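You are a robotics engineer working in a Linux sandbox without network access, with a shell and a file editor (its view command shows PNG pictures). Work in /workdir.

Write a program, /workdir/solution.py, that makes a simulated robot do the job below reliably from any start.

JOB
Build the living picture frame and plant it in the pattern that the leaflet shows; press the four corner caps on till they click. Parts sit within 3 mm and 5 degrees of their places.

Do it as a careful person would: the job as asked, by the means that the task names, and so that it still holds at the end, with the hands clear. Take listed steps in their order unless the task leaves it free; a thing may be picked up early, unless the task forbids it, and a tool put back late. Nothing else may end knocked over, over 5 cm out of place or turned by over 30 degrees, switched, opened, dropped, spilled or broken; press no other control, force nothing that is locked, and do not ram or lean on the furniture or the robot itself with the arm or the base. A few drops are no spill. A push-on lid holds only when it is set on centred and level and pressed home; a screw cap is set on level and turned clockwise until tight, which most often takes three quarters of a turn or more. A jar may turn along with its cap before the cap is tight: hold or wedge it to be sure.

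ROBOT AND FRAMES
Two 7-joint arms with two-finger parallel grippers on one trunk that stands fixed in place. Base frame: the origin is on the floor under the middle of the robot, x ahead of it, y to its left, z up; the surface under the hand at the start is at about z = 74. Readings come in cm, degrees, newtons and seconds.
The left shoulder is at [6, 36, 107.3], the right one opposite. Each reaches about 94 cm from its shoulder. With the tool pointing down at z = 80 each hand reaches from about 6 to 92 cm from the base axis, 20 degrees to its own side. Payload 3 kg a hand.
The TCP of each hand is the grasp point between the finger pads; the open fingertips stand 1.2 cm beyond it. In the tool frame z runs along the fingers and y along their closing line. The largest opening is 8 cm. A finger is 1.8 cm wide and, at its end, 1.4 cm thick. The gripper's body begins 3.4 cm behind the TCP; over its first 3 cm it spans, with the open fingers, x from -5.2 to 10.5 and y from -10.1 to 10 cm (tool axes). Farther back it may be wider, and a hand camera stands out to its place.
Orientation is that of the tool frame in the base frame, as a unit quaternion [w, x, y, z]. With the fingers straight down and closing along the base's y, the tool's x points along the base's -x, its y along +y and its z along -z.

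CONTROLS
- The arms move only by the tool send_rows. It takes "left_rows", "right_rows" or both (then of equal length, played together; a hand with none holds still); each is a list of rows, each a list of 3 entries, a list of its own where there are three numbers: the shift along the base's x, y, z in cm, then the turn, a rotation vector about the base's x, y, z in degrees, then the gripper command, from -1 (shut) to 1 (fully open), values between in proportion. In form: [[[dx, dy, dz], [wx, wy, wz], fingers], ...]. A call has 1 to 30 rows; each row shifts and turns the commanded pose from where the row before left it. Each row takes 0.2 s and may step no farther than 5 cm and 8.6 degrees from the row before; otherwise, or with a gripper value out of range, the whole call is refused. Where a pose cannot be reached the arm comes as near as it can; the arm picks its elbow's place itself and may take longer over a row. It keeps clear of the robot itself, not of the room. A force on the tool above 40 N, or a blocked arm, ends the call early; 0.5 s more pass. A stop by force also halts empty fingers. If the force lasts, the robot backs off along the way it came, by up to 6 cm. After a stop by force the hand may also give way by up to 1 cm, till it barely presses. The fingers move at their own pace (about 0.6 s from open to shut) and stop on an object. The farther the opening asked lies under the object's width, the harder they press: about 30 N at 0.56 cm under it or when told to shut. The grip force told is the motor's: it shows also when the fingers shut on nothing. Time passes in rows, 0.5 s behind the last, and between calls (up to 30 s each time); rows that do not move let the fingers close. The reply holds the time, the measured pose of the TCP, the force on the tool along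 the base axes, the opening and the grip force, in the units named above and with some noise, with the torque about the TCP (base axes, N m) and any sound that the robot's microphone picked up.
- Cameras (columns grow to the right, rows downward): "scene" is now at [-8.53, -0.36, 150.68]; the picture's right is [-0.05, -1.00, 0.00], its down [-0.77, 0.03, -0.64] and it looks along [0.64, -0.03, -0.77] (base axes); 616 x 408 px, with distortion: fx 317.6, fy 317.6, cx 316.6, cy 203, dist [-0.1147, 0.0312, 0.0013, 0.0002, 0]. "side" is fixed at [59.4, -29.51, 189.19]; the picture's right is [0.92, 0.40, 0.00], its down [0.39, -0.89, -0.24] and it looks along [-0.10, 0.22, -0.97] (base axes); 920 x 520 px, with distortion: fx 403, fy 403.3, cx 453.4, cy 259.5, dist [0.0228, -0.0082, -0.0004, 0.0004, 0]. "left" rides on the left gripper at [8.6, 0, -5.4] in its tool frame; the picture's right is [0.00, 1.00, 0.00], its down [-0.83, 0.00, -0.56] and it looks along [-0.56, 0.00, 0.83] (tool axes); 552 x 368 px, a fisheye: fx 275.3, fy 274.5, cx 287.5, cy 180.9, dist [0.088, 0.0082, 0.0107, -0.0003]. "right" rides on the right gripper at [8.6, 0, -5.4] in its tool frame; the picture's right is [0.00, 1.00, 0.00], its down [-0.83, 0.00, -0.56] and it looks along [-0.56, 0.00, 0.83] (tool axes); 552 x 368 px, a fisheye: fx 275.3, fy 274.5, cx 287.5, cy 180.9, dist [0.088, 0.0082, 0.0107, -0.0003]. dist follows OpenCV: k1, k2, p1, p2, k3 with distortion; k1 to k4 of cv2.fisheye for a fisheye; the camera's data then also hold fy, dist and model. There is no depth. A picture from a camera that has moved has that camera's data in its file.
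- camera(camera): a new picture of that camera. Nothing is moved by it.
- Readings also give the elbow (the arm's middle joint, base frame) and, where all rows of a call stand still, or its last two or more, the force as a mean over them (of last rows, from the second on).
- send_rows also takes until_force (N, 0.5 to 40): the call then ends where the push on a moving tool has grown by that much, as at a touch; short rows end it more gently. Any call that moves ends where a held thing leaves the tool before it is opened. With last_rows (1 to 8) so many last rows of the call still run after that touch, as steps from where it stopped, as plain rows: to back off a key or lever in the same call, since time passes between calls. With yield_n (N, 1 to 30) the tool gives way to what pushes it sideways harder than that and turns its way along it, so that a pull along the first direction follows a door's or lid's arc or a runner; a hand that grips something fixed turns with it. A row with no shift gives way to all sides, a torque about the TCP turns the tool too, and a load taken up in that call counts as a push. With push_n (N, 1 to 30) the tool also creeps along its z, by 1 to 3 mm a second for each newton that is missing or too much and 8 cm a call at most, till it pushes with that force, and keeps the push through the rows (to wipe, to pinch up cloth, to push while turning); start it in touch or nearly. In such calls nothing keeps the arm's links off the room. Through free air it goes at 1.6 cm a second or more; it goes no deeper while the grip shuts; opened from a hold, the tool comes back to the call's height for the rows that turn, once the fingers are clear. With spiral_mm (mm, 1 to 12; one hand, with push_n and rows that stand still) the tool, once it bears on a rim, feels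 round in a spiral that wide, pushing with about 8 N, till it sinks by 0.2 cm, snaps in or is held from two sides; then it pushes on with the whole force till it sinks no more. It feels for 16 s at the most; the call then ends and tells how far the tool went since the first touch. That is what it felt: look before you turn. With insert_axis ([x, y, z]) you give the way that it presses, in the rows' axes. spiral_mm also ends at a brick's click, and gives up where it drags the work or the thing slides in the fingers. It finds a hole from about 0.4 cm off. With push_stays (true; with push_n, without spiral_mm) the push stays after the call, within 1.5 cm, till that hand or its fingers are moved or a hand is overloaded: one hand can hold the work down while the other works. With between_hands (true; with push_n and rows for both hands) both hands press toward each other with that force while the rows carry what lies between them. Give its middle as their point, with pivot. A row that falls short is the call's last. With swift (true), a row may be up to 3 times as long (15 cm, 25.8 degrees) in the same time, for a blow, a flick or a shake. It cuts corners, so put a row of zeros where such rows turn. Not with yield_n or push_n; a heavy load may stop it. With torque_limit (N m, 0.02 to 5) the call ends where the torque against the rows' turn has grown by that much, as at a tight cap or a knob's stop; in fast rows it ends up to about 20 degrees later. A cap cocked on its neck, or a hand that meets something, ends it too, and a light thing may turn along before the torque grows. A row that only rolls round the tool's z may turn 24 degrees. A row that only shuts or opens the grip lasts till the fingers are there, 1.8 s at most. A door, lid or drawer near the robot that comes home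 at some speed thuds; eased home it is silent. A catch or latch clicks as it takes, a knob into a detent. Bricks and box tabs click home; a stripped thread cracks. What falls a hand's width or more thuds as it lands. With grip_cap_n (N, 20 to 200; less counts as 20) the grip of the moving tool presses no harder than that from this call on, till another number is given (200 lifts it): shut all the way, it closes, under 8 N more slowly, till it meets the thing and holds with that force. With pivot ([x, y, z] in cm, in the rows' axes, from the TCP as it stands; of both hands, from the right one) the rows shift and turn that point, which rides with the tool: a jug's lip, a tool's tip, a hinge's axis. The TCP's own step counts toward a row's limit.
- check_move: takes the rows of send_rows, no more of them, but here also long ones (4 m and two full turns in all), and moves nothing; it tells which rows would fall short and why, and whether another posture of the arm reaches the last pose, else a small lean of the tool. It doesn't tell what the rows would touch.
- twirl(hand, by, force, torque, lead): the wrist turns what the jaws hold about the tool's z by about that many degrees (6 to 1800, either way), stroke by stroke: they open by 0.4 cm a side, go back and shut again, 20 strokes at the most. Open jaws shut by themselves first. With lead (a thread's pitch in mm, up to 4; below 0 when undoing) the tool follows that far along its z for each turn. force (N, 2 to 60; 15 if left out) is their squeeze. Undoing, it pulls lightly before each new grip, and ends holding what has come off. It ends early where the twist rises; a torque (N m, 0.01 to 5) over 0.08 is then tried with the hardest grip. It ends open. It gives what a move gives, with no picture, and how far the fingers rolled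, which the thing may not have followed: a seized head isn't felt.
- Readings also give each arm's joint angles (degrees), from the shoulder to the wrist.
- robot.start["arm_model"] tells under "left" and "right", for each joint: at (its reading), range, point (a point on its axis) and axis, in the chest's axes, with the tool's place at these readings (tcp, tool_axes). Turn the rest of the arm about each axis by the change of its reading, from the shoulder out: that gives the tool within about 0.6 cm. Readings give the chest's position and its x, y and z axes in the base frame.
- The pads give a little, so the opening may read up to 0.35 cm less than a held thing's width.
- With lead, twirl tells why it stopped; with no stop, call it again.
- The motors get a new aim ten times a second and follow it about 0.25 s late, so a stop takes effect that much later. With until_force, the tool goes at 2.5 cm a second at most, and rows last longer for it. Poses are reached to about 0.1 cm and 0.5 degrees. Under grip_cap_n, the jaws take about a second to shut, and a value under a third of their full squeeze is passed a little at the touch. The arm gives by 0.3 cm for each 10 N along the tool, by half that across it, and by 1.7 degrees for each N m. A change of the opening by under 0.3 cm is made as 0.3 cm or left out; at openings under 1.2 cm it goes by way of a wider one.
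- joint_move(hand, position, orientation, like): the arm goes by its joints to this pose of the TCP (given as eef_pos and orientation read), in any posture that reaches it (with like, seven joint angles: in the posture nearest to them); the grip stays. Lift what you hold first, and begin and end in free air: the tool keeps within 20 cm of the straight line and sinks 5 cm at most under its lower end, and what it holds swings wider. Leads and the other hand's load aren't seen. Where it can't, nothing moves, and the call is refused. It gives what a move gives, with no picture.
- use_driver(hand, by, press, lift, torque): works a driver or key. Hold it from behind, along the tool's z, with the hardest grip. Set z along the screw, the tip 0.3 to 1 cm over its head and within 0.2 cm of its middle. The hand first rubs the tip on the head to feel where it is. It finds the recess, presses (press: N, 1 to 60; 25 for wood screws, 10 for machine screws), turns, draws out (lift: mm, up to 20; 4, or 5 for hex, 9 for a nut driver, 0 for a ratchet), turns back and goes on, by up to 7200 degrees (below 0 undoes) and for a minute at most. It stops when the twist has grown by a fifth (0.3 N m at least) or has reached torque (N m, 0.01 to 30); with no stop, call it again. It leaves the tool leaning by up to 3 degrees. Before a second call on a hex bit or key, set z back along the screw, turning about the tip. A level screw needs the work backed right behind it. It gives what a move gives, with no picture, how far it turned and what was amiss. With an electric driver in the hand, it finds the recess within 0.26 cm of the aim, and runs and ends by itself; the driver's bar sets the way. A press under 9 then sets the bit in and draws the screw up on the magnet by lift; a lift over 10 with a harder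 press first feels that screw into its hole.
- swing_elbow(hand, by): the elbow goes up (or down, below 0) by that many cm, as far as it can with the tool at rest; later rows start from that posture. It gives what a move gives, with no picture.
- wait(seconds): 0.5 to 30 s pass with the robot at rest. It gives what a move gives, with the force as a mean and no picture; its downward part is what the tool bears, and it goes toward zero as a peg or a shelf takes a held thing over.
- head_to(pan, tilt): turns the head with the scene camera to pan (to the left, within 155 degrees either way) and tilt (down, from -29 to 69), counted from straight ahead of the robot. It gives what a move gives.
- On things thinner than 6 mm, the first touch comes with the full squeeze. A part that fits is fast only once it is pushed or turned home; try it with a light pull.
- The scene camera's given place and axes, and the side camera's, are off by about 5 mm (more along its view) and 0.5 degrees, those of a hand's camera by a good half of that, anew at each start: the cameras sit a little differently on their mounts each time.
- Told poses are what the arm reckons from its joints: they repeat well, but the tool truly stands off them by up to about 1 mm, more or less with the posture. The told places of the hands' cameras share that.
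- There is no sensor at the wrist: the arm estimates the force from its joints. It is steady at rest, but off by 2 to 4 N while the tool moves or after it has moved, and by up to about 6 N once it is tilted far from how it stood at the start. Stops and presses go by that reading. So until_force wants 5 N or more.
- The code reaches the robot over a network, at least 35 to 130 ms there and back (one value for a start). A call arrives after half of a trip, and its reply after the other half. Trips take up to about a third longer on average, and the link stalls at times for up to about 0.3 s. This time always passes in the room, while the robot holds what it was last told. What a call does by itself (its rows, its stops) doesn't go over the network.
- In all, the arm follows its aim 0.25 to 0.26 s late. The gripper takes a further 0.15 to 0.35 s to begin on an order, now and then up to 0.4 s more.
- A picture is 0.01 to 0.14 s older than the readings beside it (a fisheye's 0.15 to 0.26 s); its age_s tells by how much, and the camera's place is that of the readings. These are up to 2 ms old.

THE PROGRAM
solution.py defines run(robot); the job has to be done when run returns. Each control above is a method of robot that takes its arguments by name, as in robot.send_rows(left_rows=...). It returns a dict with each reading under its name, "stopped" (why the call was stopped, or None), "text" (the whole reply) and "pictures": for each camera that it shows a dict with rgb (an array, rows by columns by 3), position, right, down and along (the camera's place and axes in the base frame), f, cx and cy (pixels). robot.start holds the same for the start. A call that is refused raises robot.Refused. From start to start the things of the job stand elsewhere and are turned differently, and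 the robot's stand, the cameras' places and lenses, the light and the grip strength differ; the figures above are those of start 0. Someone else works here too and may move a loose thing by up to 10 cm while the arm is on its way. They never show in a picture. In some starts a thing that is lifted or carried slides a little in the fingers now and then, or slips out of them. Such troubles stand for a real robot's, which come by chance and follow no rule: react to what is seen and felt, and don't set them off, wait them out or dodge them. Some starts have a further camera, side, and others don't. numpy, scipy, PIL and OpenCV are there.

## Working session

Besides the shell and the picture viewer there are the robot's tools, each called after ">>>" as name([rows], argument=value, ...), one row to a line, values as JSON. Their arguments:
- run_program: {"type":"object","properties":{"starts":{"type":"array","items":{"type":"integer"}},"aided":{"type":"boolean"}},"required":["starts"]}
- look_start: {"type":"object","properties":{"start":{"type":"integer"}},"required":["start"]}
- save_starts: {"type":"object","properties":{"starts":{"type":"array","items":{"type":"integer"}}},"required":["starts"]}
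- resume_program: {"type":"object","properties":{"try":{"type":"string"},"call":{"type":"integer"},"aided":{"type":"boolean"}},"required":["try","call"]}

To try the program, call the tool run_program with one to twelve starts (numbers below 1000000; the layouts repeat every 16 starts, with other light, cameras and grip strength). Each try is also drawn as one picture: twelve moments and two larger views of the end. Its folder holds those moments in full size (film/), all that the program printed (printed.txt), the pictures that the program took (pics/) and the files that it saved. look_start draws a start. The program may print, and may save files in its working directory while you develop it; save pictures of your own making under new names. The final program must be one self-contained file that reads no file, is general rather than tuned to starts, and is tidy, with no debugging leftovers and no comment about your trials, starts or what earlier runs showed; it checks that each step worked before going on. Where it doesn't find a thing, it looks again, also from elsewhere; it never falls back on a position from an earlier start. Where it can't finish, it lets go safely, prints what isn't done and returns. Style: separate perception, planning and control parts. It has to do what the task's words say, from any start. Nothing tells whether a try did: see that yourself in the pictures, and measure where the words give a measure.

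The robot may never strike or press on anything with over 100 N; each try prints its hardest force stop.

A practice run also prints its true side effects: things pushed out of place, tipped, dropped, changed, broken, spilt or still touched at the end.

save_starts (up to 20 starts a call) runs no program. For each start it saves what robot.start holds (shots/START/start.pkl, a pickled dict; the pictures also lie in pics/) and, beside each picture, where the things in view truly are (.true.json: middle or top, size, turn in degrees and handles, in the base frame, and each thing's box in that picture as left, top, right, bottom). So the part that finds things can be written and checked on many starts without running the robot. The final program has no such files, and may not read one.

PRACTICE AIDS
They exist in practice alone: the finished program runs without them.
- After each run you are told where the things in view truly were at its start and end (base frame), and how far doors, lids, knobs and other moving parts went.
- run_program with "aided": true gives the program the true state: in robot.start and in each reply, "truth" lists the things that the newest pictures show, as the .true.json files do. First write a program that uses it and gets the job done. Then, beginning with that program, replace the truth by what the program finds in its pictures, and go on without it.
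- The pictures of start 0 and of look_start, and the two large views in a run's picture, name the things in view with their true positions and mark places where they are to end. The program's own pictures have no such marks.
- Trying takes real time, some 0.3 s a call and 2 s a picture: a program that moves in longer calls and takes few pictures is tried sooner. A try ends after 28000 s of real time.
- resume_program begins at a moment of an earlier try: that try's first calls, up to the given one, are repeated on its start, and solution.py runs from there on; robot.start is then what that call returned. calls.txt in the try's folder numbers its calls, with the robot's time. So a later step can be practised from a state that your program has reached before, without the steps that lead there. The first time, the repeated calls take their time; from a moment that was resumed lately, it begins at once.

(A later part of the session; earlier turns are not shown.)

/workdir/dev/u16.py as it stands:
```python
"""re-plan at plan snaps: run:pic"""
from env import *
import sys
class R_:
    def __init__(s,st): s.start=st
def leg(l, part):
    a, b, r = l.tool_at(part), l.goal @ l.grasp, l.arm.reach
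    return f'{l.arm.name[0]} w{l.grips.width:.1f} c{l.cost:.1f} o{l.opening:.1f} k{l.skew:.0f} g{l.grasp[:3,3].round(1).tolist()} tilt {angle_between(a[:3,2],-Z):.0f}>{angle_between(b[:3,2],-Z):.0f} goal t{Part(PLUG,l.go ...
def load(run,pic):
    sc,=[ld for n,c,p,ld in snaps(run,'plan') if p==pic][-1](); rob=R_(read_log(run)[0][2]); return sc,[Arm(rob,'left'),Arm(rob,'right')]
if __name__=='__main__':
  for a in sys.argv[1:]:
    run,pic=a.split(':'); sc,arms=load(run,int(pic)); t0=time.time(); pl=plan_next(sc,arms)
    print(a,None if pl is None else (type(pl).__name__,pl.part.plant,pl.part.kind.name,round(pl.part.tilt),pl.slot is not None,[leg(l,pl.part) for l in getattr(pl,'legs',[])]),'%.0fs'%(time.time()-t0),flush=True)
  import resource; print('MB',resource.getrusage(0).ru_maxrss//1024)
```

```bash
cd /workdir; cat src/60_plan.py
```

```text
# ======================================================================
# Planning
# ======================================================================

HOVER = 6.5             # how far the open hand stays back from a part for the last look
CARRY_LEVEL = 6.8       # of a carried part's lowest point, over the board
PLUG_DROPS = (2.5, 2.9, 3.3)  # the fingers fit neither into a cell nor between plants: a plug is let go from here
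LEAST_GAP = 0.1
HANDS_APART = 1.0
FIXES_PER_SLOT = 3
SHOVE_LENGTHS = (3, 5, 8, 12, 16, 20)
ELBOW_ROOM = 13.0       # other parts within this gap may keep the hand from a part
DETOUR = 12.0           # the cost of a move so awkward that it may pay to shift the part first
# Ways to come at a part: the hand's skew, the room between the part and the open fingers, and what speaks against it.
SQUARE_PICKS = [(0, 2.2, 0.0), (0, 1.3, 0.4), (0, 0.7, 1.2)]
SKEWED_PICKS = [(skew, 3.0, abs(skew) / 6) for skew in (-20, -14, -8, 8, 14, 20)]
# The tilts from which a cap or a plug that is let go topples the right way, and what speaks against each.
TO_ITS_SIDE, TO_ITS_FOOT = {90: 0.0, 100: 0.8, 110: 5.0}, {0: 0.0, 10: 0.8, 20: 1.6, 30: 2.4}


def tool_attitude(yaw, pitch=0.0):
    return turn(Z, yaw) @ turn(Y, pitch) @ POINTING_DOWN


def drawn_back(poses, length=HOVER):
    return poses @ shift(0, 0, -length)


def fingertips_at(point, yaw, pitch):
    """The tool pose at which the shut fingers, with this attitude, reach just down to the point."""
    return drawn_back(shift(point) @ tool_attitude(yaw, pitch), FINGERTIP + 0.016 * abs(pitch))


class Reach:
    """What one arm can do, by a simple model in which its elbow stands over the line from shoulder to wrist."""
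    UPPER_ARM, FOREARM, WRIST_OFFSET, HAND = 32.7, 39.3, 8.8, 20.7

    def __init__(self, shoulder):
        self.shoulder, self.side = np.asarray(shoulder, float), np.sign(shoulder[1])
        self.setbacks = []      # tool poses that did not work out

    def yaw_and_roll(self, poses):
        """The tool's yaw, counted so that the arm can follow it, and the roll that it asks of the wrist."""
        out = drawn_back(poses, self.HAND)[..., :3, 3] - self.shoulder
        bearing = np.degrees(np.arctan2(out[..., 1], out[..., 0]))
        axes = poses @ POINTING_DOWN.T
        yaw = np.degrees(np.arctan2(axes[..., 1, 0] - axes[..., 0, 1], axes[..., 0, 0] + axes[..., 1, 1]))
        roll = (yaw - bearing + 45 * self.side + 180) % 360 - 180 - 45 * self.side
        return bearing + roll, roll

    def posture(self, poses):
        """How far the wrist is from the shoulder, how steeply the upper arm rises, and how far the wrist bends down."""
        out, axis = drawn_back(poses, self.HAND)[..., :3, 3] - self.shoulder, poses[..., :3, 2]
        wrist = out - self.WRIST_OFFSET * unit(out - axis * (out * axis).sum(-1, keepdims=True))
        stretch, slope = np.linalg.norm(wrist, axis=-1), 90 - angle_between(wrist, Z)
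        at_shoulder = corner_angle(self.UPPER_ARM, stretch, self.FOREARM)
        at_wrist = corner_angle(self.FOREARM, stretch, self.UPPER_ARM)
        dip = np.degrees(np.arctan2(-axis[..., 2], (axis * unit(wrist * (1, 1, 0))).sum(-1)))
        return stretch, slope + at_shoulder, dip + slope - at_wrist - 12

    def strain(self, poses):
        """A cost for each tool pose, endless where the arm cannot take it or its elbow would swing out behind."""
        stretch, rise, bend = self.posture(poses)
        roll, tilt = self.yaw_and_roll(poses)[1], angle_between(poses[..., :3, 2], -Z)
        twist = np.abs(roll + 45 * self.side)
        excesses = ((stretch - np.clip(stretch, 28, 65)) / 3.5, roll / 140, tilt / 25, np.maximum(twist - 120, 0) / 20,
                    np.maximum(rise - 88, 0) / 6, np.minimum(bend - 8, 0) / 12)
        cost = np.square(excesses).sum(0)
        for setback in self.setbacks:
            cost += 2 * np.exp(-np.square((poses - setback)[..., :3, :] / (0.4, 0.4, 0.4, 2.0)).sum((-2, -1)))
        possible = (stretch > 23.5) & (stretch < 70.8) & (twist < 152) & (tilt < 56) & (rise < 104) & (bend > -25)
        return np.where(possible, cost, np.inf)

    def sweep(self, waypoints):
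        """Closely spaced poses along straight lines through the waypoints."""
        yaws = self.yaw_and_roll(np.array(waypoints))[0]
        states = np.array([np.r_[pose[:3, 3], rotation_vector(pose @ inverse(tool_attitude(yaw))), yaw]
                           for pose, yaw in zip(waypoints, yaws)])
        dense = [states[:1]]
        for start, end in zip(states, states[1:]):
            count = int(max(np.linalg.norm((end - start)[:3]), np.linalg.norm((end - start)[3:]) / 3)) + 1
            dense.append(np.linspace(start, end, count + 1)[1:])
        dense = np.concatenate(dense)
        return small_motion(dense[:, :6]) @ tool_attitude(dense[:, 6])


def find_route(reach, start, goal, body, obstacles, inner_x):
    """A free path for the hand and its load: straight, over the top, or round by the robot's side."""
    top = max(start[2, 3], goal[2, 3])
    for rise, inward in [(None, False), *itertools.product((0, 3, 7), (False, True)), (14, True), (22, False)]:
        via = [] if rise is None else [raised(pose, top + rise - pose[2, 3]) for pose in (start, goal)]
        if inward:
            via[1:1] = [shift(min(inner_x - pose[0, 3], 0), 0, 0) @ pose for pose in via]
        path = reach.sweep([start, *via, goal])
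        gaps = body.clearance(obstacles, path, 2.5)
        wanted = np.ones(len(path))     # the gap, which may be less near either end and straight over it
        for end in (0, -1):
            away = path[:, :3, 3] - path[end, :3, 3]
            wanted = np.min([wanted, gaps[end] - 0.15 + np.linalg.norm(away, axis=1) / 4,
                             LEAST_GAP + np.linalg.norm(away[:, :2], axis=1) / 4], axis=0)
        strain = reach.strain(path)
        if (gaps >= wanted).all() and (np.isfinite(strain).all() or not np.isfinite(strain[0])):
            return path
    return None


def carrying_pose(arm, tool, level):
    """The pose over this one at which the load clears everything, even if it should slide and tip in the fingers."""
    corners = arm.load.kind.solid.corners().reshape(-1, 3)
    held = carry(inverse(arm.grasp), corners)
    sag = min(0.7 + 0.4 * np.abs(held[:, 0]).max(), 6.0)
    poses = [raised(tool, level + CARRY_LEVEL + room - carry(tool, held)[:, 2].min()) for room in (sag, sag / 2, 0)]
    return min(poses, key=lambda pose: max(arm.reach.strain(pose), 6))


def showing_pose(arm, tool, things):
    """A pose near this one at which the hand's camera has the bare mat behind the near end of a held slat."""
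    held = carry(inverse(arm.grasp), arm.load.kind.edges[:, 0])
    end = held[held[:, 0] > held[:, 0].max() - 2.2]
    marks = np.concatenate([end + X * slide for slide in (-1, 1)])
    eye, options = CAMERA_MOUNT[:3, 3], []
    for ahead, aside in itertools.product(range(0, 13, 2), (0, -3, 3)):
        pose = shift((ahead * tool[:3, 0] + aside * tool[:3, 1]) * (1, 1, 0)) @ tool
        busy = things.hide(carry(pose, eye), carry(pose, eye + 40 * unit(marks - eye))).mean()
        options.append((6 * busy + 0.05 * (ahead + abs(aside)) + 0.5 * max(arm.reach.strain(pose), 4), pose))
    return min(options, key=lambda option: option[0])[1]


def vantage(reach, target, span, yaw, pitch, obstacles):
    """A tool pose whose camera looks at the target, or just past it, from about this direction and span; or None."""
    changes = sorted(itertools.product((0, 4, 9), (1, 0.6, 0.2), (0, 10, 20, 30, 40)),
                     key=lambda change: 2 * change[0] + 50 * (1 - change[1]) + change[2])
    for aside, (extra, turned, lowered) in itertools.product((0, 5, 10), changes):
        attitude = tool_attitude(yaw * turned, pitch - lowered) @ CAMERA_MOUNT
        camera = make_pose(attitude[:3, :3], target - reach.side * aside * Y)
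        pose = drawn_back(camera, span + extra) @ inverse(CAMERA_MOUNT)
        if reach.strain(pose) < 7 and hand_boxes(8.0).clearance(obstacles, pose[None])[0] > 1.5:
            return pose
    return None


@dataclass(eq=False)
class Grips:
    """The ways to hold a part across one of its widths: tool poses in its frame, and what speaks against each."""
    width: float
    tools: np.ndarray
    costs: np.ndarray
    slack: float = 0.0      # for a hold on leaves rather than on flat faces: how much narrower it may turn out


@cache
def grips_of(kind):
    closings = [[Y]] if kind is PLUG else [[Y], [Z, -Z]]
    return [grips_across(kind, axes) for axes in closings]


def grips_across(kind, closings):
    width = 2 * kind.half @ np.abs(closings[0])
    count = int((kind.half[0] - 0.9) / 0.7)
    offsets = 0.7 * np.arange(-count, count + 1) if kind.is_slat else np.arange(-2, 3) * 0.3 * kind.half[0] ** 0.5
    tools, costs = [], []
    for closing, lean, (rank, bite) in itertools.product(closings, range(0, 360, 10), enumerate(kind.bites)):
        approach = carry(turn(closing, lean), X)
        if abs(approach[0]) > 0.7 if kind.is_slat else abs(approach[1]) > 1e-6:
            continue
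        surface = np.min(kind.half / np.maximum(np.abs(approach), 1e-6))
        axes = np.array([np.cross(closing, approach), closing, approach]).T
        sideways, reluctance = (X, 0.2) if kind.is_slat else (axes[:, 0], 4.0)
        for offset in offsets:
            tools.append(make_pose(axes, offset * sideways + approach * (bite - FINGERTIP - surface)))
            costs.append(0.5 * rank + reluctance * offset ** 2 / kind.half[0])
    tools, costs = np.array(tools), np.array(costs)
    pads = [plane_grid(shift(0, side * (width / 2 - 0.3), 0.3) @ turn(X, 90), 0.8, 0.8, 0.2).reshape(-1, 3)
            for side in (-1, 1)]
    bearing = kind.bearing or kind.body
    contact = np.min([bearing.contain(carry(tools, pad).reshape(-1, 3)).reshape(len(tools), -1).mean(1)
                      for pad in pads], axis=0)
    near_end = carry(inverse(tools), kind.body.corners().reshape(-1, 3))[..., 0].max(1)
    costs += 1.0 - contact / contact.max() + 4.0 * (near_end > 8.35) + 0.4 * (kind.is_slat & (near_end < 5))
    keep = (contact > 0.3 * contact.max()) & ((PALM + CAMERA_BODY).clearance(kind.solid, tools) > 0.15)
    return Grips(width, tools[keep], costs[keep])


def seating_grips(kind):
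    """The grips for putting a part into its slot. A plug is dropped in, so the hand must not lean much over it."""
    if kind is not PLUG:
        return grips_of(kind)
    (grips,) = grips_of(kind)
    steep = angle_between(grips.tools[:, :3, 2], -Z) < 25
    return [Grips(grips.width, grips.tools[steep], grips.costs[steep])]


def shoulder_grips(bench, cap):
    """Ways to lift a cap that barely shows over the mat's edge, with the lowest corner of the pads."""
    leans = np.arange(-40, 41, 5)
    over_mat = carry(inverse(bench.site), cap.place)[2] + BOARD_THICKNESS
    heights = LEAST_GAP + 0.04 + 0.15 * np.abs(np.sin(np.radians(leans))) - over_mat
    tools = [shift(0, 0, height) @ tool_attitude(0, lean) @ shift(0.75 * np.sign(lean), 0, -FINGERTIP)
             for lean, height in zip(leans, heights)]
    return Grips(2 * CAP.half[1], np.array(tools), np.full(len(tools), 5.0))


def corner_grips():
    """Ways to lift a plug that lies on its side in the mouth of a cell: by a corner of its soil, past the leaves."""
    corner, bite = turn(Z, 45) @ shift(2.75, 0, 0), shift(0, 0, 0.9 - FINGERTIP)
    tools = [corner @ turn(Z, lean) @ turn(Y, -90) @ turn(Z, roll) @ bite
             for lean in range(-30, 31, 10) for roll in (90, -90)]
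    return Grips(2 * PLUG.half[2], np.array(tools), np.full(len(tools), 5.0))


def level_twins(kind, pose):
    """The two of a pose's like attitudes in which fingers that close along its y are most nearly level."""
    return sorted(pose @ kind.twins, key=lambda twin: abs(twin[2, 1]))[:2]


def crown_grips(plug):
    """Ways to lift a plug by its plant, for one so far down in a cell that the fingers cannot get at its soil."""
    ways = itertools.product(range(0, 360, 15), range(-30, 31, 15), range(-20, 21, 10), (0.4, 0.85))
    yaws, leans, rolls, backs = np.array(list(ways)).T
    tools = tool_attitude(yaws, leans) @ turn(X, rolls) @ make_pose(place=np.outer(backs, -Z))
    tools = inverse(level_twins(PLUG, plug.pose)[0]) @ shift(carry(plug.pose, Z * CROWN_HEIGHT)) @ tools
    askew = np.abs(tools[:, 2, 1])
    return Grips(3.7, tools[askew < 0.25], (12 + backs + 6 * askew + np.abs(rolls) / 20)[askew < 0.25], slack=1.0)


@dataclass(eq=False)
class Leg:
    """One hand's share in moving a part: how it holds the part, and where it takes it."""
    arm: "Arm"
    grasp: np.ndarray
    grips: Grips
    opening: float
    goal: np.ndarray
    cost: float
    skew: float = 0.0

    def tool_at(self, part):
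        return part.pose @ turn(X, self.skew) @ self.grasp


def release_opening(kind, width):
    return width + (0.3 if kind is PLUG else 0.9)


def rate_grips(reach, grips, poses, opening, obstacles):
    """For each pose of a part and each grip, what it costs to have the hand there and to come and go."""
    tools = poses[:, None] @ grips.tools
    stages = (tools, drawn_back(tools), raised(tools, HOVER))
    costs, downward = np.full(tools.shape[:2], np.inf), tools[..., 2, 2] < -0.5
    costs[downward] = np.max([reach.strain(stage[downward]) for stage in stages], axis=0)
    near, hand = obstacles.near(poses[:, :3, 3].mean(0), 45), hand_boxes(opening)
    for stage in stages:
        fit = np.isfinite(costs)
        gaps = hand.clearance(near, stage[fit], 1.0)
        costs[fit] += np.where(gaps > LEAST_GAP, 0.25 / (np.abs(gaps) + 0.15) - 0.25 / 1.15, np.inf)
    return costs


def pick_options(arm, part, grips, obstacles):
    """For each grip: the cost of taking the part so, the twin of its pose that is meant, the opening and the skew.

    A slat that is far off or hard to get at may be taken askew; the closing fingers then tip it a little.
    """
    kind = part.kind

    def rate(ways):
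        return [rate_grips(arm.reach, grips, part.pose @ turn(X, skew) @ kind.twins, grips.width + margin, obstacles)
                + extra for skew, margin, extra in ways]

    ways, costs = SQUARE_PICKS, rate(SQUARE_PICKS)
    if kind.is_slat and (np.linalg.norm((part.place - arm.reach.shoulder)[:2]) > 76 or np.isinf(costs).all()):
        ways, costs = ways + SKEWED_PICKS, costs + rate(SKEWED_PICKS)
    skews, margins, _ = np.array(ways).T
    eyes = (drawn_back((part.pose @ kind.twins)[:, None] @ grips.tools) @ CAMERA_MOUNT)[..., :3, 3]
    near, marks = obstacles.near(part.place, 20), carry(part.pose, rectangle(*0.7 * kind.half[:2], 0))
    unseen = sum(near.hide(mark, eyes.reshape(-1, 3)) for mark in marks).reshape(eyes.shape[:2])
    costs = np.concatenate(np.add(costs, unseen))
    way, twin = np.divmod(costs.argmin(0), kind.symmetry)
    return costs.min(0) + grips.costs, kind.twins[twin], grips.width + margins[way], skews[way]


def place_options(arm, kind, grips, goals, obstacles):
< truncated lines 283-324 >
...ts[0]).sum()) * bool(len(seconds))]:
                other = hand_boxes(given.width + 2.2).moved(given.tools[first])
                gaps = hand_boxes(opening).clearance(other, taken.tools[seconds], 3.0)
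                totals = costs[0][first] + costs[1][seconds] + np.where(gaps > HANDS_APART, 3.0 - gaps, np.inf)
                second, twin = seconds[totals.argmin()], twins[first]
                plans.append([Leg(giver, twin @ given.tools[first], given, openings[first],
                                  middle @ inverse(twin), totals.min(), skews[first]),
                              Leg(taker, twin @ taken.tools[second], taken, opening,
                                  poses[second] @ inverse(twin), 0.0)])
    return min((legs for legs in plans if np.isfinite(legs[0].cost)), key=lambda legs: legs[0].cost, default=None)


def slot_goals(slot, board):
    drops = PLUG_DROPS if slot.kind is PLUG else (0.0,)
    return [(raised(board @ slot.pose @ twin, drop), 0.6 * rank)
            for rank, drop in enumerate(drops) for twin in slot.kind.twins]


def free_spots(scene, part):
    """Poses of the part upright on free places of the mat, roomy ones near the board and the robot first."""
    bench, kind, obstacles = scene.bench, part.kind, scene.obstacles(part)
    x0, x1, y0, y1 = np.add(bench.mat, (5, -5, 6, -6))
    spots = np.array([bench.site @ shift(x, y, kind.half[2] - BOARD_THICKNESS) @ turn(Z, yaw)
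                      for x in np.arange(x0, x1, 2.0) for y in np.arange(y0, y1, 2.0)
                      for yaw in ((0, 90) if kind.is_slat else (0,))])
    x, y = (kind.half[0] + 1.5, 4.2) if kind.is_slat else (kind.half[0] + 2.5, kind.half[0] + 2.5)
    room = Boxes([shift(0, 0, 2.5)], [(x, y, 2.2 + kind.half[2])])
    ends = carry(inverse(bench.site) @ spots, np.array([X, -X]) * kind.half[0])[..., 0]
    spots = spots[(room.clearance(obstacles, spots, 0.5) > 0) & (ends.min(1) > bench.mat[0] + 1)]
    cramped = sum(room.grown((margin, margin, 0)).clearance(obstacles, spots, 0.5) < 0 for margin in (2, 4, 6, 8))
    local = carry(inverse(bench.site), spots[:, :3, 3])
    costs = np.hypot(local[:, 0] + 8, 0.5 * local[:, 1]) + 0.2 * np.abs(spots[:, 1, 3] - part.place[1])
    costs += cramped * (5.0 if kind is CAP else 1.0)
    chosen = []
    for spot in spots[np.argsort(costs)]:
        if len(chosen) < 8 and all(distance(spot, other) > 6 for other in chosen):
            chosen.append(spot)
    return chosen


def resting_goals(bench, part, spot):
    """Ways to leave a part on a spot so that it ends upright, or at least nearer to that."""
    kind = part.kind
    if kind.is_slat:
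        rolls = (90, -90) if part.tilt > 135 else (0,)
        attitudes = [(twin @ turn(X, roll), 0.0) for twin in kind.twins for roll in rolls]
    else:
        tilts = TO_ITS_SIDE if part.tilt > 135 else TO_ITS_FOOT if part.tilt > 30 else {0: 0.0}
        attitudes = [(turn(Z, yaw) @ turn(Y, side * tilt), cost)
                     for yaw in range(0, 360, 45) for tilt, cost in tilts.items() for side in (-1, 1)]
    return [(grounded(bench, kind, spot @ attitude), cost) for attitude, cost in attitudes]


def less_steep(part):
    """The part's pose; for a slat, tipped so far that it cannot be left standing on its end."""
    along = part.pose[:3, 0]
    slope = (90 - angle_between(along, Z)) * part.kind.is_slat
    return turned_in_place(part.pose, turn(np.cross(along, Z), np.clip(slope, -48, 48) - slope))


def shifting_goals(bench, part, spot):
    """Ways to leave a part on a spot with the same side up; flat if the hand can manage that."""
    goals = []
    for pose, cost in ((laid_flat(bench, part.kind, part.pose), 0.0), (less_steep(part), 3.0)):
        turned = turned_in_place(make_pose(pose[:3, :3], spot[:3, 3]), turn(Z, np.arange(0, 360, 15)))
        goals += [(goal, cost) for goal in grounded(bench, part.kind, turned)
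                  if not part.kind.is_slat or abs(unit(goal[:2, 0]) @ spot[:2, 0]) > 0.99]
    return goals


@dataclass(eq=False)
class Transfer:
    """How a part is to be moved: into a slot, or without one to a better place or attitude."""
    part: Part
    legs: list
    slot: Slot = None

    @property
    def cost(self):
        return np.mean([leg.cost for leg in self.legs])


@dataclass(eq=False)
class Press:
    """How a part that stands in the mouth of its slot is to be pushed home with the shut fingertips."""
    part: Part
    arm: "Arm"
    tool: np.ndarray
    depth: float
    slot: Slot


@dataclass(eq=False)
class Shove:
    """How a part that the fingers cannot get round is to be pushed along the ground: from one tool pose to another."""
    part: Part
    arm: "Arm"
    start: np.ndarray
    end: np.ndarray
    cost: float


def plan_straight_in(scene, arms, pairs):
    for slot in dict.fromkeys(slot for slot, _ in pairs):
        goals, grips = slot_goals(slot, scene.bench.board), seating_grips(slot.kind)
        plans = [Transfer(part, [leg], slot) for own, part in pairs if own is slot and part.tilt < 45
                 and (leg := plan_direct(arms, part, goals, scene.obstacles(part), grips))]
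        if plans:
            return min(plans, key=lambda plan: plan.cost)
    return None


def plan_by_stages(scene, arms, slot, part):
    """The first move for a part that one hand cannot take into its slot in one go; or None."""
    bench = scene.bench
    meeting = (np.clip(bench.board[0, 3] - 8, 50, 57), 0.0, bench.level + 20)
    goals, obstacles = slot_goals(slot, bench.board), scene.obstacles(part)
    rolled = part.kind.is_slat and part.tilt > 45
    if rolled and (legs := plan_handover(arms, part, goals, obstacles, meeting)):
        return Transfer(part, legs, slot)
    spots = (spot for spot in free_spots(scene, part)
             if plan_direct(arms, Part(part.kind, spot), goals, obstacles, seating_grips(part.kind)))
    for spot in itertools.islice(spots, 3):
        resting = resting_goals(bench, part, spot)
        if rolled and (legs := plan_handover(arms, part, resting, obstacles, meeting)):
            return Transfer(part, legs)
        if not rolled and (leg := plan_direct(arms, part, resting, obstacles, grips_of(part.kind))):
            return Transfer(part, [leg])
    return None


def plan_shift(scene, arms, part):
    """A move that takes a part, as it lies, to a free spot; or None."""
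    grips = list(grips_of(part.kind))
    if part.kind is CAP and not scene.bench.on_mat(part.place):
        grips.append(shoulder_grips(scene.bench, part))
    if part.kind is PLUG:
        grips += [corner_grips(), crown_grips(part)]
    for spot in [spot for spot in free_spots(scene, part) if distance(spot, part.pose) > 3][:4]:
        goals = [(twin, cost) for goal, cost in shifting_goals(scene.bench, part, spot)
                 for twin in level_twins(part.kind, goal)]
        if leg := plan_direct(arms, part, goals, scene.obstacles(part), grips):
            return Transfer(part, [leg])
    return None


def plan_press(scene, arms, slot, part):
    """A push on the highest place of a part's top, if the part stands in the mouth of this slot; or None."""
    seat = scene.bench.board @ slot.pose
    offset, turned = (part.pose - seat)[:3, 3], slot.misfit(scene.bench.board, part.pose)[1]
    if np.linalg.norm(offset[:2]) > (1.2 if part.kind is PLUG else 0.5) or offset[2] > part.kind.entry - 0.5 \
            or turned > (30 if part.kind is CAP else 15) or slot.fixes >= FIXES_PER_SLOT:
        return None
    x, y, z = part.kind.half
    spots = rectangle(x - 0.4, y - 0.4, z) if part.kind is PLUG else rectangle(max(x - 2.5, 0), 0, z)
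    point = max(carry(part.pose, spots), key=lambda spot: spot[2])
    poses = np.array([fingertips_at(point, yaw, pitch) for yaw in range(-90, 91, 15) for pitch in (0, -10, -20, -30)])
    gaps = hand_boxes(0.0).clearance(scene.obstacles(part), raised(poses, 0.4), 1.0)
    costs = np.array([arm.reach.strain(raised(poses, 4)) + arm.reach.strain(poses) for arm in arms])
    costs += np.where(gaps > LEAST_GAP, 1.0 - gaps, np.inf)
    arm, pose = np.unravel_index(costs.argmin(), costs.shape)
    return Press(part, arms[arm], poses[pose], point[2] - seat[2, 3] - z, slot) if np.isfinite(costs.min()) else None


def cost_of_taking(arms, part, obstacles):
    return min(pick_options(arm, part, grips, obstacles)[0].min() for arm in arms for grips in grips_of(part.kind))


def poses_behind(part, yaw, height):
    """The poses at which the shut fingertips stand at this height close behind a part, for a push towards the yaw."""
    ahead, corners = carry(turn(Z, yaw), X), part.kind.body.moved(part.pose).corners().reshape(-1, 3)
    back = part.place + ahead * min((corners - part.place) @ ahead)
    ways = itertools.product(np.arange(1.2, 2.5, 0.3), range(0, 360, 90), range(-30, 31, 5))
    poses = np.array([fingertips_at([*(back - gap * ahead)[:2], height], yaw + turned, pitch)
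                      for gap, turned, pitch in ways])
    return poses[np.abs(hand_boxes(0.0).clearance(part.boxes, poses) - 0.35) < 0.2]


def plan_shove(scene, arms, part, obstacles):
    """A push with the shut fingers, to a place from which the part can be taken; or None."""
    kind, ground, plans = part.kind, scene.bench.ground(part.place), []
    lengthwise = (part.pose if kind.is_slat else scene.bench.site)[:2, 0]
    for yaw in np.angle(complex(*lengthwise), deg=True) + np.arange(0, 360, 90):
        starts = poses_behind(part, yaw, ground + 0.3)
        for length in SHOVE_LENGTHS if len(starts) else ():
            steps = make_pose(place=np.outer(np.arange(length + 1), carry(turn(Z, yaw), X)))
            moved = Part(kind, steps[-1] @ part.pose)
            sweeps = np.concatenate([steps, raised(steps[[0, -1]], HOVER)])[:, None] @ starts
            gaps = np.min([hand_boxes(0.0).clearance(obstacles, poses, 1.0) for poses in sweeps], axis=0)
            costs = np.where(gaps > LEAST_GAP, [arm.reach.strain(sweeps).max(0) - gaps for arm in arms], np.inf)
            in_the_way = kind.body.grown(-0.3).clearance(obstacles, steps @ part.pose).min() < 0
            if in_the_way or np.isinf(costs).all() or scene.bench.ground(moved.place) != ground:
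                break
            arm, best = np.unravel_index(costs.argmin(), costs.shape)
            cost = costs.min() + length / 10 + cost_of_taking(arms, moved, obstacles)
            plans.append(Shove(part, arms[arm], starts[best], steps[-1] @ starts[best], cost))
    return min((plan for plan in plans if np.isfinite(plan.cost)), key=lambda plan: plan.cost, default=None)


def lies_in_the_way(scene, part):
    """Whether a loose part rests on the board, on the frame or on a part that is wanted now."""
    loose = scene.loose
    beneath = boxes_of(other for other in scene.parts if other is not part
                       and (other not in loose or any(slot.takes(other) for slot in scene.open_slots)))
    beneath += BOARD.solid.moved(scene.bench.board)
    over_board = scene.bench.ground(part.place) == scene.bench.level
    return over_board or part.kind.body.clearance(beneath, raised(part.pose, -0.8)[None])[0] < -0.4


def is_free_for(scene, slot, part):
    """Whether the slot is empty, and no loose part but this one lies in it or over it."""
    others = boxes_of(other for other in scene.loose if other is not part)
    way_in = np.array([raised(scene.bench.board @ slot.pose, height) for height in (0, slot.kind.entry)])
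    return not slot.part and slot.kind.body.clearance(others, way_in).min() > -1.0


def candidate_plans(scene, arms):
    """What could be done next, the most pressing first; None stands for what cannot be done."""
    for slot in scene.open_slots:
        parts = [slot.part] if slot.part else filter(slot.takes, scene.loose)
        yield from (plan_press(scene, arms, slot, part) for part in parts)
    in_the_way = sorted((part for part in scene.loose if lies_in_the_way(scene, part)), key=lambda part: -part.place[2])
    for parts in [[part] for part in in_the_way] + [scene.loose]:
        pairs = [(slot, part) for slot in scene.open_slots for part in parts
                 if slot.takes(part) and is_free_for(scene, slot, part)]
        yield plan_straight_in(scene, arms, pairs)
        first_slots = {part: slot for slot, part in reversed(pairs)}
        yield from (plan_by_stages(scene, arms, slot, part) for part, slot in first_slots.items())
        yield from (plan_shift(scene, arms, part) for part in (parts if len(parts) == 1 else first_slots))


def plan_detour(scene, arms, plan):
    """A move to a free spot, if the part's way on from there is so much easier than this plan; or None."""
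    part, pose = plan.part, plan.part.pose
    slot = plan.slot or next((slot for slot in scene.open_slots if slot.takes(part)), None)
    if not slot or plan.cost < DETOUR or not (detour := plan_shift(scene, arms, part)):
        return None
    part.pose = detour.legs[0].goal
    sequel = plan_straight_in(scene, arms, [(slot, part)]) or plan_by_stages(scene, arms, slot, part)
    part.pose = pose
    return detour if sequel and detour.cost + sequel.cost + 3 < plan.cost else None


def plan_next(scene, arms):
    """The most pressing thing that can be done, or None."""
    plan = next(filter(None, candidate_plans(scene, arms)), None)
    return isinstance(plan, Transfer) and plan_detour(scene, arms, plan) or plan


def last_resorts(scene, arms):
    """For a part that cannot be taken where it lies: a push, room made round it, or a push past small things."""
    for part in scene.loose:
        if lies_in_the_way(scene, part) or any(slot.takes(part) for slot in scene.open_slots):
            yield plan_shove(scene, arms, part, scene.obstacles(part))
            gaps = {other: gap_between(part, other) for other in scene.loose if other is not part}
            for other in sorted((other for other in gaps if gaps[other] < ELBOW_ROOM), key=gaps.get):
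                plan = plan_shift(scene, arms, other)
                if plan and gap_between(part, Part(other.kind, plan.legs[0].goal)) > gaps[other] + 3:
                    yield plan
            bulky = boxes_of(other for other in scene.parts if other is not part and other.kind is not CAP)
            yield plan_shove(scene, arms, part, scene.bench.solids + bulky)


def gap_between(part, other):
    return part.kind.solid.clearance(other.boxes, part.pose[None], 2 * ELBOW_ROOM)[0]


def lay_down_goals(scene, arm):
    """Where the hand could leave the part that it holds, the best first: on free spots, or else right under it."""
    part, hand = arm.load, hand_boxes(arm.width + 0.9)
    options = [goal for spot in free_spots(scene, part) for goal in shifting_goals(scene.bench, part, spot)]
    goals, costs = map(np.array, zip(*options, (grounded(scene.bench, part.kind, part.pose), 20.0)))
    gaps = hand.clearance(scene.obstacles(part), goals @ arm.grasp, 0.5)
    return goals[np.argsort(costs + arm.reach.strain(goals @ arm.grasp) - 20 * gaps)[:12]]
```

```bash
cd /workdir/dev; cat q4.py; cat q2.py; (timeout 500 python3 q4.py 048 2>&1 | tail -20) & (timeout 500 python3 q4.py 050 2>&1 | tail -20); wait
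```

```text
from u16 import *
rng=np.random.default_rng(int(sys.argv[1]))
for r in sorted(glob.glob(f'/workdir/runs/{sys.argv[1]}_*')):
    run=os.path.basename(r); s=int(run.split('start')[1])
    for n,c,p,ld in snaps(run,'plan'):
        sc,=ld()
        if sum(x.done for x in sc.slots)==1: break
    rob=R_(read_log(r)[0][2]); arms=[Arm(rob,'left'),Arm(rob,'right')]
    part=[p for p in sc.loose if p.kind is LONG_SIDE][0]; roll=rng.choice([90,-90]); x=rng.uniform(9.9,12.8)
    part.pose=grounded(sc.bench,LONG_SIDE,sc.bench.board@shift(x,rng.uniform(-1.5,1.5),0)@turn(Z,90+rng.uniform(-2,2))@turn(X,roll))
    t0=time.time(); out=[]
    for i in range(8):
        pl=next(filter(None,last_resorts(sc,arms)),None)
        if isinstance(pl,Transfer): pl.part.pose=pl.legs[0].goal; out.append(pl.part.kind.name+str(carry(inverse(sc.bench.site),pl.part.place)[:2].round())); continue
        out.append(pl and (pl.arm.name,(pl.end-pl.start)[:3,3].round(0),round(pl.cost,1))); break
    print(s%16,roll,'x%.1f'%x,out,'%.0fs'%(time.time()-t0),flush=True)
from u16 import *
sc,arms=load('052_start371',89)
part=[p for p in sc.loose if p.kind is SHORT_SIDE][0]; obs=sc.obstacles(part); p0=part.pose
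for roll in (0,-90):
  for dy in (1,0,-.5,-1,-2,-3):
    part.pose=grounded(sc.bench,SHORT_SIDE,shift(0,dy,0)@p0@turn(X,roll)); t0=time.time()
    pl=plan_shove(sc,arms,part,obs); print(roll,dy,round(part.tilt),'%.1f'%cost_of_taking(arms,part,obs),pl and (pl.arm.name,pl.start[:3,0].round(2),pl.start[:3,2].round(2),(pl.end-pl.start)[:3,3],round(pl.cost,1)),'%.1fs'%(time.time()-t0))
0 90 x11.6 ['plug[ -8. -19.]', ('left', array([  0., -20.,   0.]), np.float64(3.6))] 35s
3 90 x11.8 ['plug[-8. 19.]', ('right', array([-0., 16.,  0.]), np.float64(3.4))] 23s
5 90 x12.1 ['plug[-10.  21.]', ('left', array([ -0., -12.,   0.]), np.float64(5.1))] 28s
7 -90 x10.1 [('right', array([0., 5., 0.]), np.float64(7.9))] 4s
9 -90 x10.9 [('right', array([-0.,  5.,  0.]), np.float64(10.4))] 3s
10 90 x12.0 ['plug[-8. 21.]', ('right', array([ -0., -16.,   0.]), np.float64(3.5))] 34s
14 90 x11.8 ['plug[-8. 19.]', 'plug[-16.  17.]', ('left', array([ -0., -16.,   0.]), np.float64(5.3))] 24s
15 -90 x11.9 ['plug[-2. 19.]', ('right', array([ 0., 12.,  0.]), np.float64(11.5))] 6s
1 -90 x12.3 ['plug[-2. 19.]', 'plug[-8. 29.]', ('right', array([-1., 20.,  0.]), np.float64(3.8))] 40s
2 -90 x10.6 [('left', array([ -1., -20.,   0.]), np.float64(3.5))] 23s
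4 -90 x11.1 ['plug[-8. 21.]', ('left', array([  1., -20.,   0.]), np.float64(3.2))] 34s
6 -90 x11.1 [('left', array([ -0., -16.,   0.]), np.float64(5.4))] 12s
8 -90 x12.8 [('right', array([-0., 12.,  0.]), np.float64(6.2))] 10s
11 90 x9.9 [('left', array([ -0., -16.,   0.]), np.float64(4.2))] 16s
12 -90 x11.9 ['plug[ -8. -19.]', ('right', array([ 0., 16.,  0.]), np.float64(5.5))] 18s
13 90 x10.6 [('left', array([ -0., -16.,   0.]), np.float64(4.0))] 27s
```

```bash
cd /workdir; cat src/80_job.py; cat dev/build.py; cat dev/judge.py
```

```text
# ======================================================================
# The job
# ======================================================================

TRIES_PER_SLOT = 24
# Where each hand looks on its own side of the board: x, y outwards, the yaw outwards and the pitch.
SURVEY = ((-13, 25, 0, 20), (-12, 43, 40, 15), (3, 43, -30, 15), (21, 42, 0, 5), (20, 30, -25, 0), (4, 26, 45, 10))


class Unfinished(Exception):
    """The job cannot be taken any further."""


def find_board(robot):
    """The board's rough pose, from the head's camera; the head turns while it is not in sight."""
    picture = robot.start["pictures"]["scene"]
    for pan, tilt in ((0, 45), (15, 55), (-15, 55), (0, 35), (None, None)):
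        if (board := spot_board(View(picture, Eye()))) is not None:
            return board
        if pan is not None:
            robot.head_to(pan=pan, tilt=tilt)
            picture = robot.camera(camera="scene")["pictures"]["scene"]
    raise Unfinished("the base board is not to be seen")


class Job:
    def __init__(self, robot):
        self.arms = [Arm(robot, "left"), Arm(robot, "right")]
        self.bench = Bench(find_board(robot))
        self.scene = Scene(self.bench)
        self.hands = Hands(self.arms, self.scene)
        self.doubts = []        # places that need a new look

    # ---------------------------------------------------------------- getting to know the place

    def measure_board(self, arm):
        """Finds the board exactly with this hand, by sight and by touch; gives its pose and the pictures."""
        views = []
        for start in (0, 25, -25):
            views += self.hands.look_around(arm, self.bench.board[:3, 3], 25, start)
            if views and (board := calibrate_on_board(self.bench.board, views)) is not None:
                self.bench.site = self.bench.board = board
                if (level := self.hands.touch_board(arm, board)) is not None:
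                    board = calibrate_on_board(raised(board, level - board[2, 3]), views, level_known=True)
                    if board is not None:
                        self.bench.site = self.bench.board = board
                        return board, views
        raise Unfinished(f"the {arm.name} hand cannot make out the base board")

    def read_leaflet(self, arm):
        for x, y, z, span, yaw in ((17, -14, 4, 22, 0), (18, -12, 5, 27, 10), (22, 0, 11, 34, 0), (18, 12, 5, 26, 0)):
            for view in self.hands.look_at(arm, carry(self.bench.site, np.array([x, y, z])), span, yaw, -10):
                if pattern := read_pattern(self.bench.leaflet, view):
                    return pattern
        raise Unfinished("the leaflet's pattern cannot be read")

    def survey_side(self, arm, turned=0):
        side = arm.reach.side
        return [view for x, y, yaw, pitch in SURVEY for view in self.hands.look_at(
            arm, carry(self.bench.site, np.array([x, side * y, 0])), 29, side * (yaw + turned), pitch)]

    def search_side(self, arm, views):
        corners = carry(self.bench.site, np.array([(-25, arm.reach.side * y, 0) for y in (-15, 59)]))[:, :2]
        self.scene.search(views, corners.min(0), corners.max(0) + (58, 0))

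    def prepare(self):
        left, right = self.arms
        boards, views = {}, {}
        for arm in self.arms:
            boards[arm], views[arm] = self.measure_board(arm)
            views[arm] += self.survey_side(arm)
        left.bias = (boards[left] - boards[right])[:3, 3]
        self.scene.adopt(self.read_leaflet(right))
        self.bench.mat = measure_mat(self.bench.site, views[left] + views[right])
        for arm in (right, left):
            self.search_side(arm, views[arm])
        self.search_everywhere(30)
        for part in self.scene.parts:
            if part.kind in (LONG_DIVIDER, SHORT_DIVIDER) and part.tilt < 10:
                self.bench.add_stand(part)

    def search_near(self, place, turned=0):
        """Looks again at the parts round a place, and for missing ones there."""
        target = np.r_[place[:2], self.bench.level]
        arm = self.hands.nearest(target)
        views = self.hands.look_around(arm, target, 26, turned)
        if len(views) > 1:
            if distance(shift(target), self.bench.board) < 16:
                board = self.scene.board_among(views, self.hands.board_for(arm))
                self.scene.move_board(self.bench.board if board is None else shift(-arm.bias) @ board)
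            self.scene.search(views, target[:2] - 19, target[:2] + 19)

    def search_everywhere(self, turned):
        """Looks over the whole bench as long as a part is missing."""
        for arm in self.arms if self.scene.missing(PLUG) else self.arms[::-1]:
            if any(map(self.scene.missing, KINDS)):
                views = self.survey_side(arm, turned) + self.hands.look_around(arm, self.bench.board[:3, 3], 28, turned)
                self.search_side(arm, views)

    # ---------------------------------------------------------------- building

    def transfer(self, plan, wary):
        hands, first, last = self.hands, plan.legs[0], plan.legs[-1]
        first_tool, goal_on_board = first.tool_at(plan.part), inverse(self.bench.board) @ last.goal
        hands.make_ready(first.arm)
        try:
            hands.pick(first, plan.part, wary)
        except Mishap as mishap:
            first.arm.reach.setbacks.append(first_tool)
            self.scene.letdowns += [plan.part.pose] * (mishap.place is not None)
            raise
        if len(plan.legs) > 1:
            hands.hand_over(*plan.legs, plan.part)
        if plan.slot:
            hands.put_in(last.arm, plan.slot, goal_on_board)
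        else:
            hands.set_down(last.arm, last.goal)
            self.doubt(plan.part.place, plan.part)

    def press(self, plan):
        plan.slot.fixes += 1
        if self.hands.press(plan) and plan.slot.part:
            plan.slot.home = True
        else:
            self.doubt(plan.part.place, plan.part)

    def shove(self, plan):
        self.hands.shove(plan)
        self.doubt(plan.part.place + (plan.end - plan.start)[:3, 3] / 2, plan.part)

    def doubt(self, place, part=None):
        """Notes a place for a new look, and that a part's pose is no longer known."""
        self.scene.forget(part)
        if place is not None and all(np.linalg.norm((place - other)[:2]) > 5 for other in self.doubts):
            self.doubts.append(place)

    def free_hand(self, arm):
        """Takes a hand up out of the way, and lays down what it still holds."""
        if not arm.load and arm.opening < min(arm.width + 0.3, 8.0):
            arm.set_opening(min(arm.width + 0.9, 8.0))
        low = self.bench.level + CARRY_LEVEL - arm.body.moved(arm.pose).corners()[..., 2].min()
        if low > 1:
            self.hands.back_off(arm, low)
        if part := arm.load:
            self.hands.lift_clear(arm)
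            self.hands.lay_down(arm)
            self.doubt(part.place, part)

    def take_stock(self, turned):
        """Frees the hands and clears up what is in doubt."""
        for arm in sorted(self.arms, key=lambda arm: bool(arm.load)):
            self.free_hand(arm)
        if self.doubts:
            while self.doubts:
                self.search_near(self.doubts.pop(), turned)
            self.search_everywhere(turned)
        if any(map(self.scene.missing, KINDS)):
            self.scene.letdowns.clear()

    def plan_replanting(self):
        """A move that lifts out a plug which may be off the middle of its cell. One that cannot be got at stays."""
        for slot in self.scene.open_slots:
            if slot.kind is PLUG and slot.part:
                slot.fixes += 1
                if slot.fixes <= FIXES_PER_SLOT and (plan := plan_shift(self.scene, self.arms, slot.part)):
                    return plan
                slot.home = True
        return None

    def advance(self):
        """Works on until what is left to do changes, getting over mishaps on the way."""
        slots, wary, stuck = self.scene.open_slots, True, False
        for attempt in range(TRIES_PER_SLOT):
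            turned = (0, 20, -20, 35)[attempt // 2 % 4]
            try:
                if attempt:
                    self.take_stock(turned)
                if self.scene.open_slots == slots:
                    plan = self.plan_replanting() or plan_next(self.scene, self.arms)
                    if stuck and not plan:
                        plan = next(filter(None, last_resorts(self.scene, self.arms)), None)
                    if isinstance(plan, Transfer):
                        self.transfer(plan, wary)
                    elif isinstance(plan, Press):
                        self.press(plan)
                    elif isinstance(plan, Shove):
                        self.shove(plan)
                    else:
                        stuck = True
                        self.doubt_parts_for(slots)
            except Mishap as mishap:
                print(f"Mishap: {mishap}.")
                self.doubt(mishap.place, mishap.lost)
                wary = wary and not isinstance(mishap, Stranger)
            else:
                if self.scene.open_slots != slots:
                    return
        raise Unfinished(f"no way was found to put in the {slots[0]}")

    def doubt_parts_for(self, slots):
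        """With no plan for these slots, their parts may lie otherwise than thought."""
        self.doubt(self.bench.board[:3, 3])
        for part in self.scene.loose:
            if any(slot.takes(part) for slot in slots):
                self.doubt(part.place, part)

    def build(self):
        for _ in range(2 * len(self.scene.slots)):
            if self.scene.open_slots:
                self.advance()
        if self.scene.open_slots:
            raise Unfinished("parts keep coming out of their places")

    def withdraw(self):
        for arm, step in itertools.product(self.arms * 2, (self.free_hand, self.hands.park)):
            try:
                step(arm)
            except Mishap as mishap:
                print(f"Mishap: {mishap}.")


def run(robot):
    job = None
    try:
        job = Job(robot)
        job.prepare()
        job.build()
        print("The frame is built and planted.")
    except (Unfinished, Mishap, robot.Refused) as reason:
        undone = [str(slot) for slot in job.scene.slots if not slot.done] if job else []
        print(f"Stopped, because {reason}. Not in place: {'; '.join(undone) or 'any of the parts'}.")
    if job:
        job.withdraw()
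import glob, sys
def source(extra=()):
    return '\n\n'.join(open(f).read() for f in sorted(glob.glob('/workdir/src/*.py')) + list(extra))
if __name__ == '__main__':
    s = source(sys.argv[1:]); compile(s, 'solution.py', 'exec'); open('/workdir/solution.py', 'w').write(s); print(len(s.splitlines()), 'lines')
# usage: judge.py prefix... ; misfit of every part against the frame's own pose (aided runs: last truth; others: results/*.txt)
import sys,re,os; sys.path.insert(0,'/workdir/dev')
import pickle, glob, numpy as np
np.set_printoptions(precision=2, suppress=True, linewidth=200)
def log(run):
    f=open(run+'/log.pkl','rb'); L=[]
    while True:
        try: L.append(pickle.load(f))
        except EOFError: return L
SP={'long frame':([(6.4,0),(-6.4,0)],78.1,(1,.5)),'short frame':([(0,12.2),(0,-12.2)],78.1,(.7,1)),'long div':([(0,0)],77.6,(1,.3)),'short div':([(0,0),(0,5.8),(0,-5.8)],77.8,(.7,.5)),'plug':([(x,y) for x in (2.9,-2.9) for y in (8.7,2.9,-2.9,-8.7)],79.03,(0,0))}
def misfits(T):
    c=np.mean([t['centre'] for t in T if 'frame side' in t['name']],0)[:2]; rows=[]
    for n,(spots,z,w) in SP.items():
        for t in T:
            if n in t['name']:
                p=np.array(t['centre'][:2])-c; s=min(np.array(spots),key=lambda s:np.linalg.norm(p-s)); rows.append((n,t,s,p-s,np.array(w),z))
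    J=lambda s:np.array([[1,0,-s[1]],[0,1,s[0]]])
    x=np.linalg.lstsq(np.concatenate([J(s)*w[:,None] for n,t,s,d,w,z in rows]),np.concatenate([d*w for n,t,s,d,w,z in rows]),rcond=None)[0]
    return [(n,t,s,d-J(s)@x,t['centre'][2]-z,abs((t['yaw']-np.degrees(x[2])+45)%90-45)) for n,t,s,d,w,z in rows]
if __name__=='__main__':
  P=[]
  for run in sorted(sum((glob.glob(f'/workdir/runs/{a}*') for a in sys.argv[1:]),[])):
    L=log(run); T=L[-1][2].get('truth')
    if not T or 'built and planted' not in open(run+'/trace.txt').read(): print(run[14:],'not done'); continue
    M=misfits(T['things'] if isinstance(T,dict) else T); P+=[m[3] for m in M if m[0]=='plug']
    print(run[14:],'%.0fs'%(L[-2][2].get('time',0)),'|'.join(f"{n} "+'%.2f %.1f %.0f %.0f'%tuple(np.abs([(np.linalg.norm(m[3]),m[4],m[5],m[1].get('tilt',0)) for m in M if m[0]==n]).max(0)) for n in SP))
  P=np.array(P); print(len(P),'plugs mean',P.mean(0),'sd',P.std(0),'largest',np.sort(np.linalg.norm(P,axis=1))[-8:])
```

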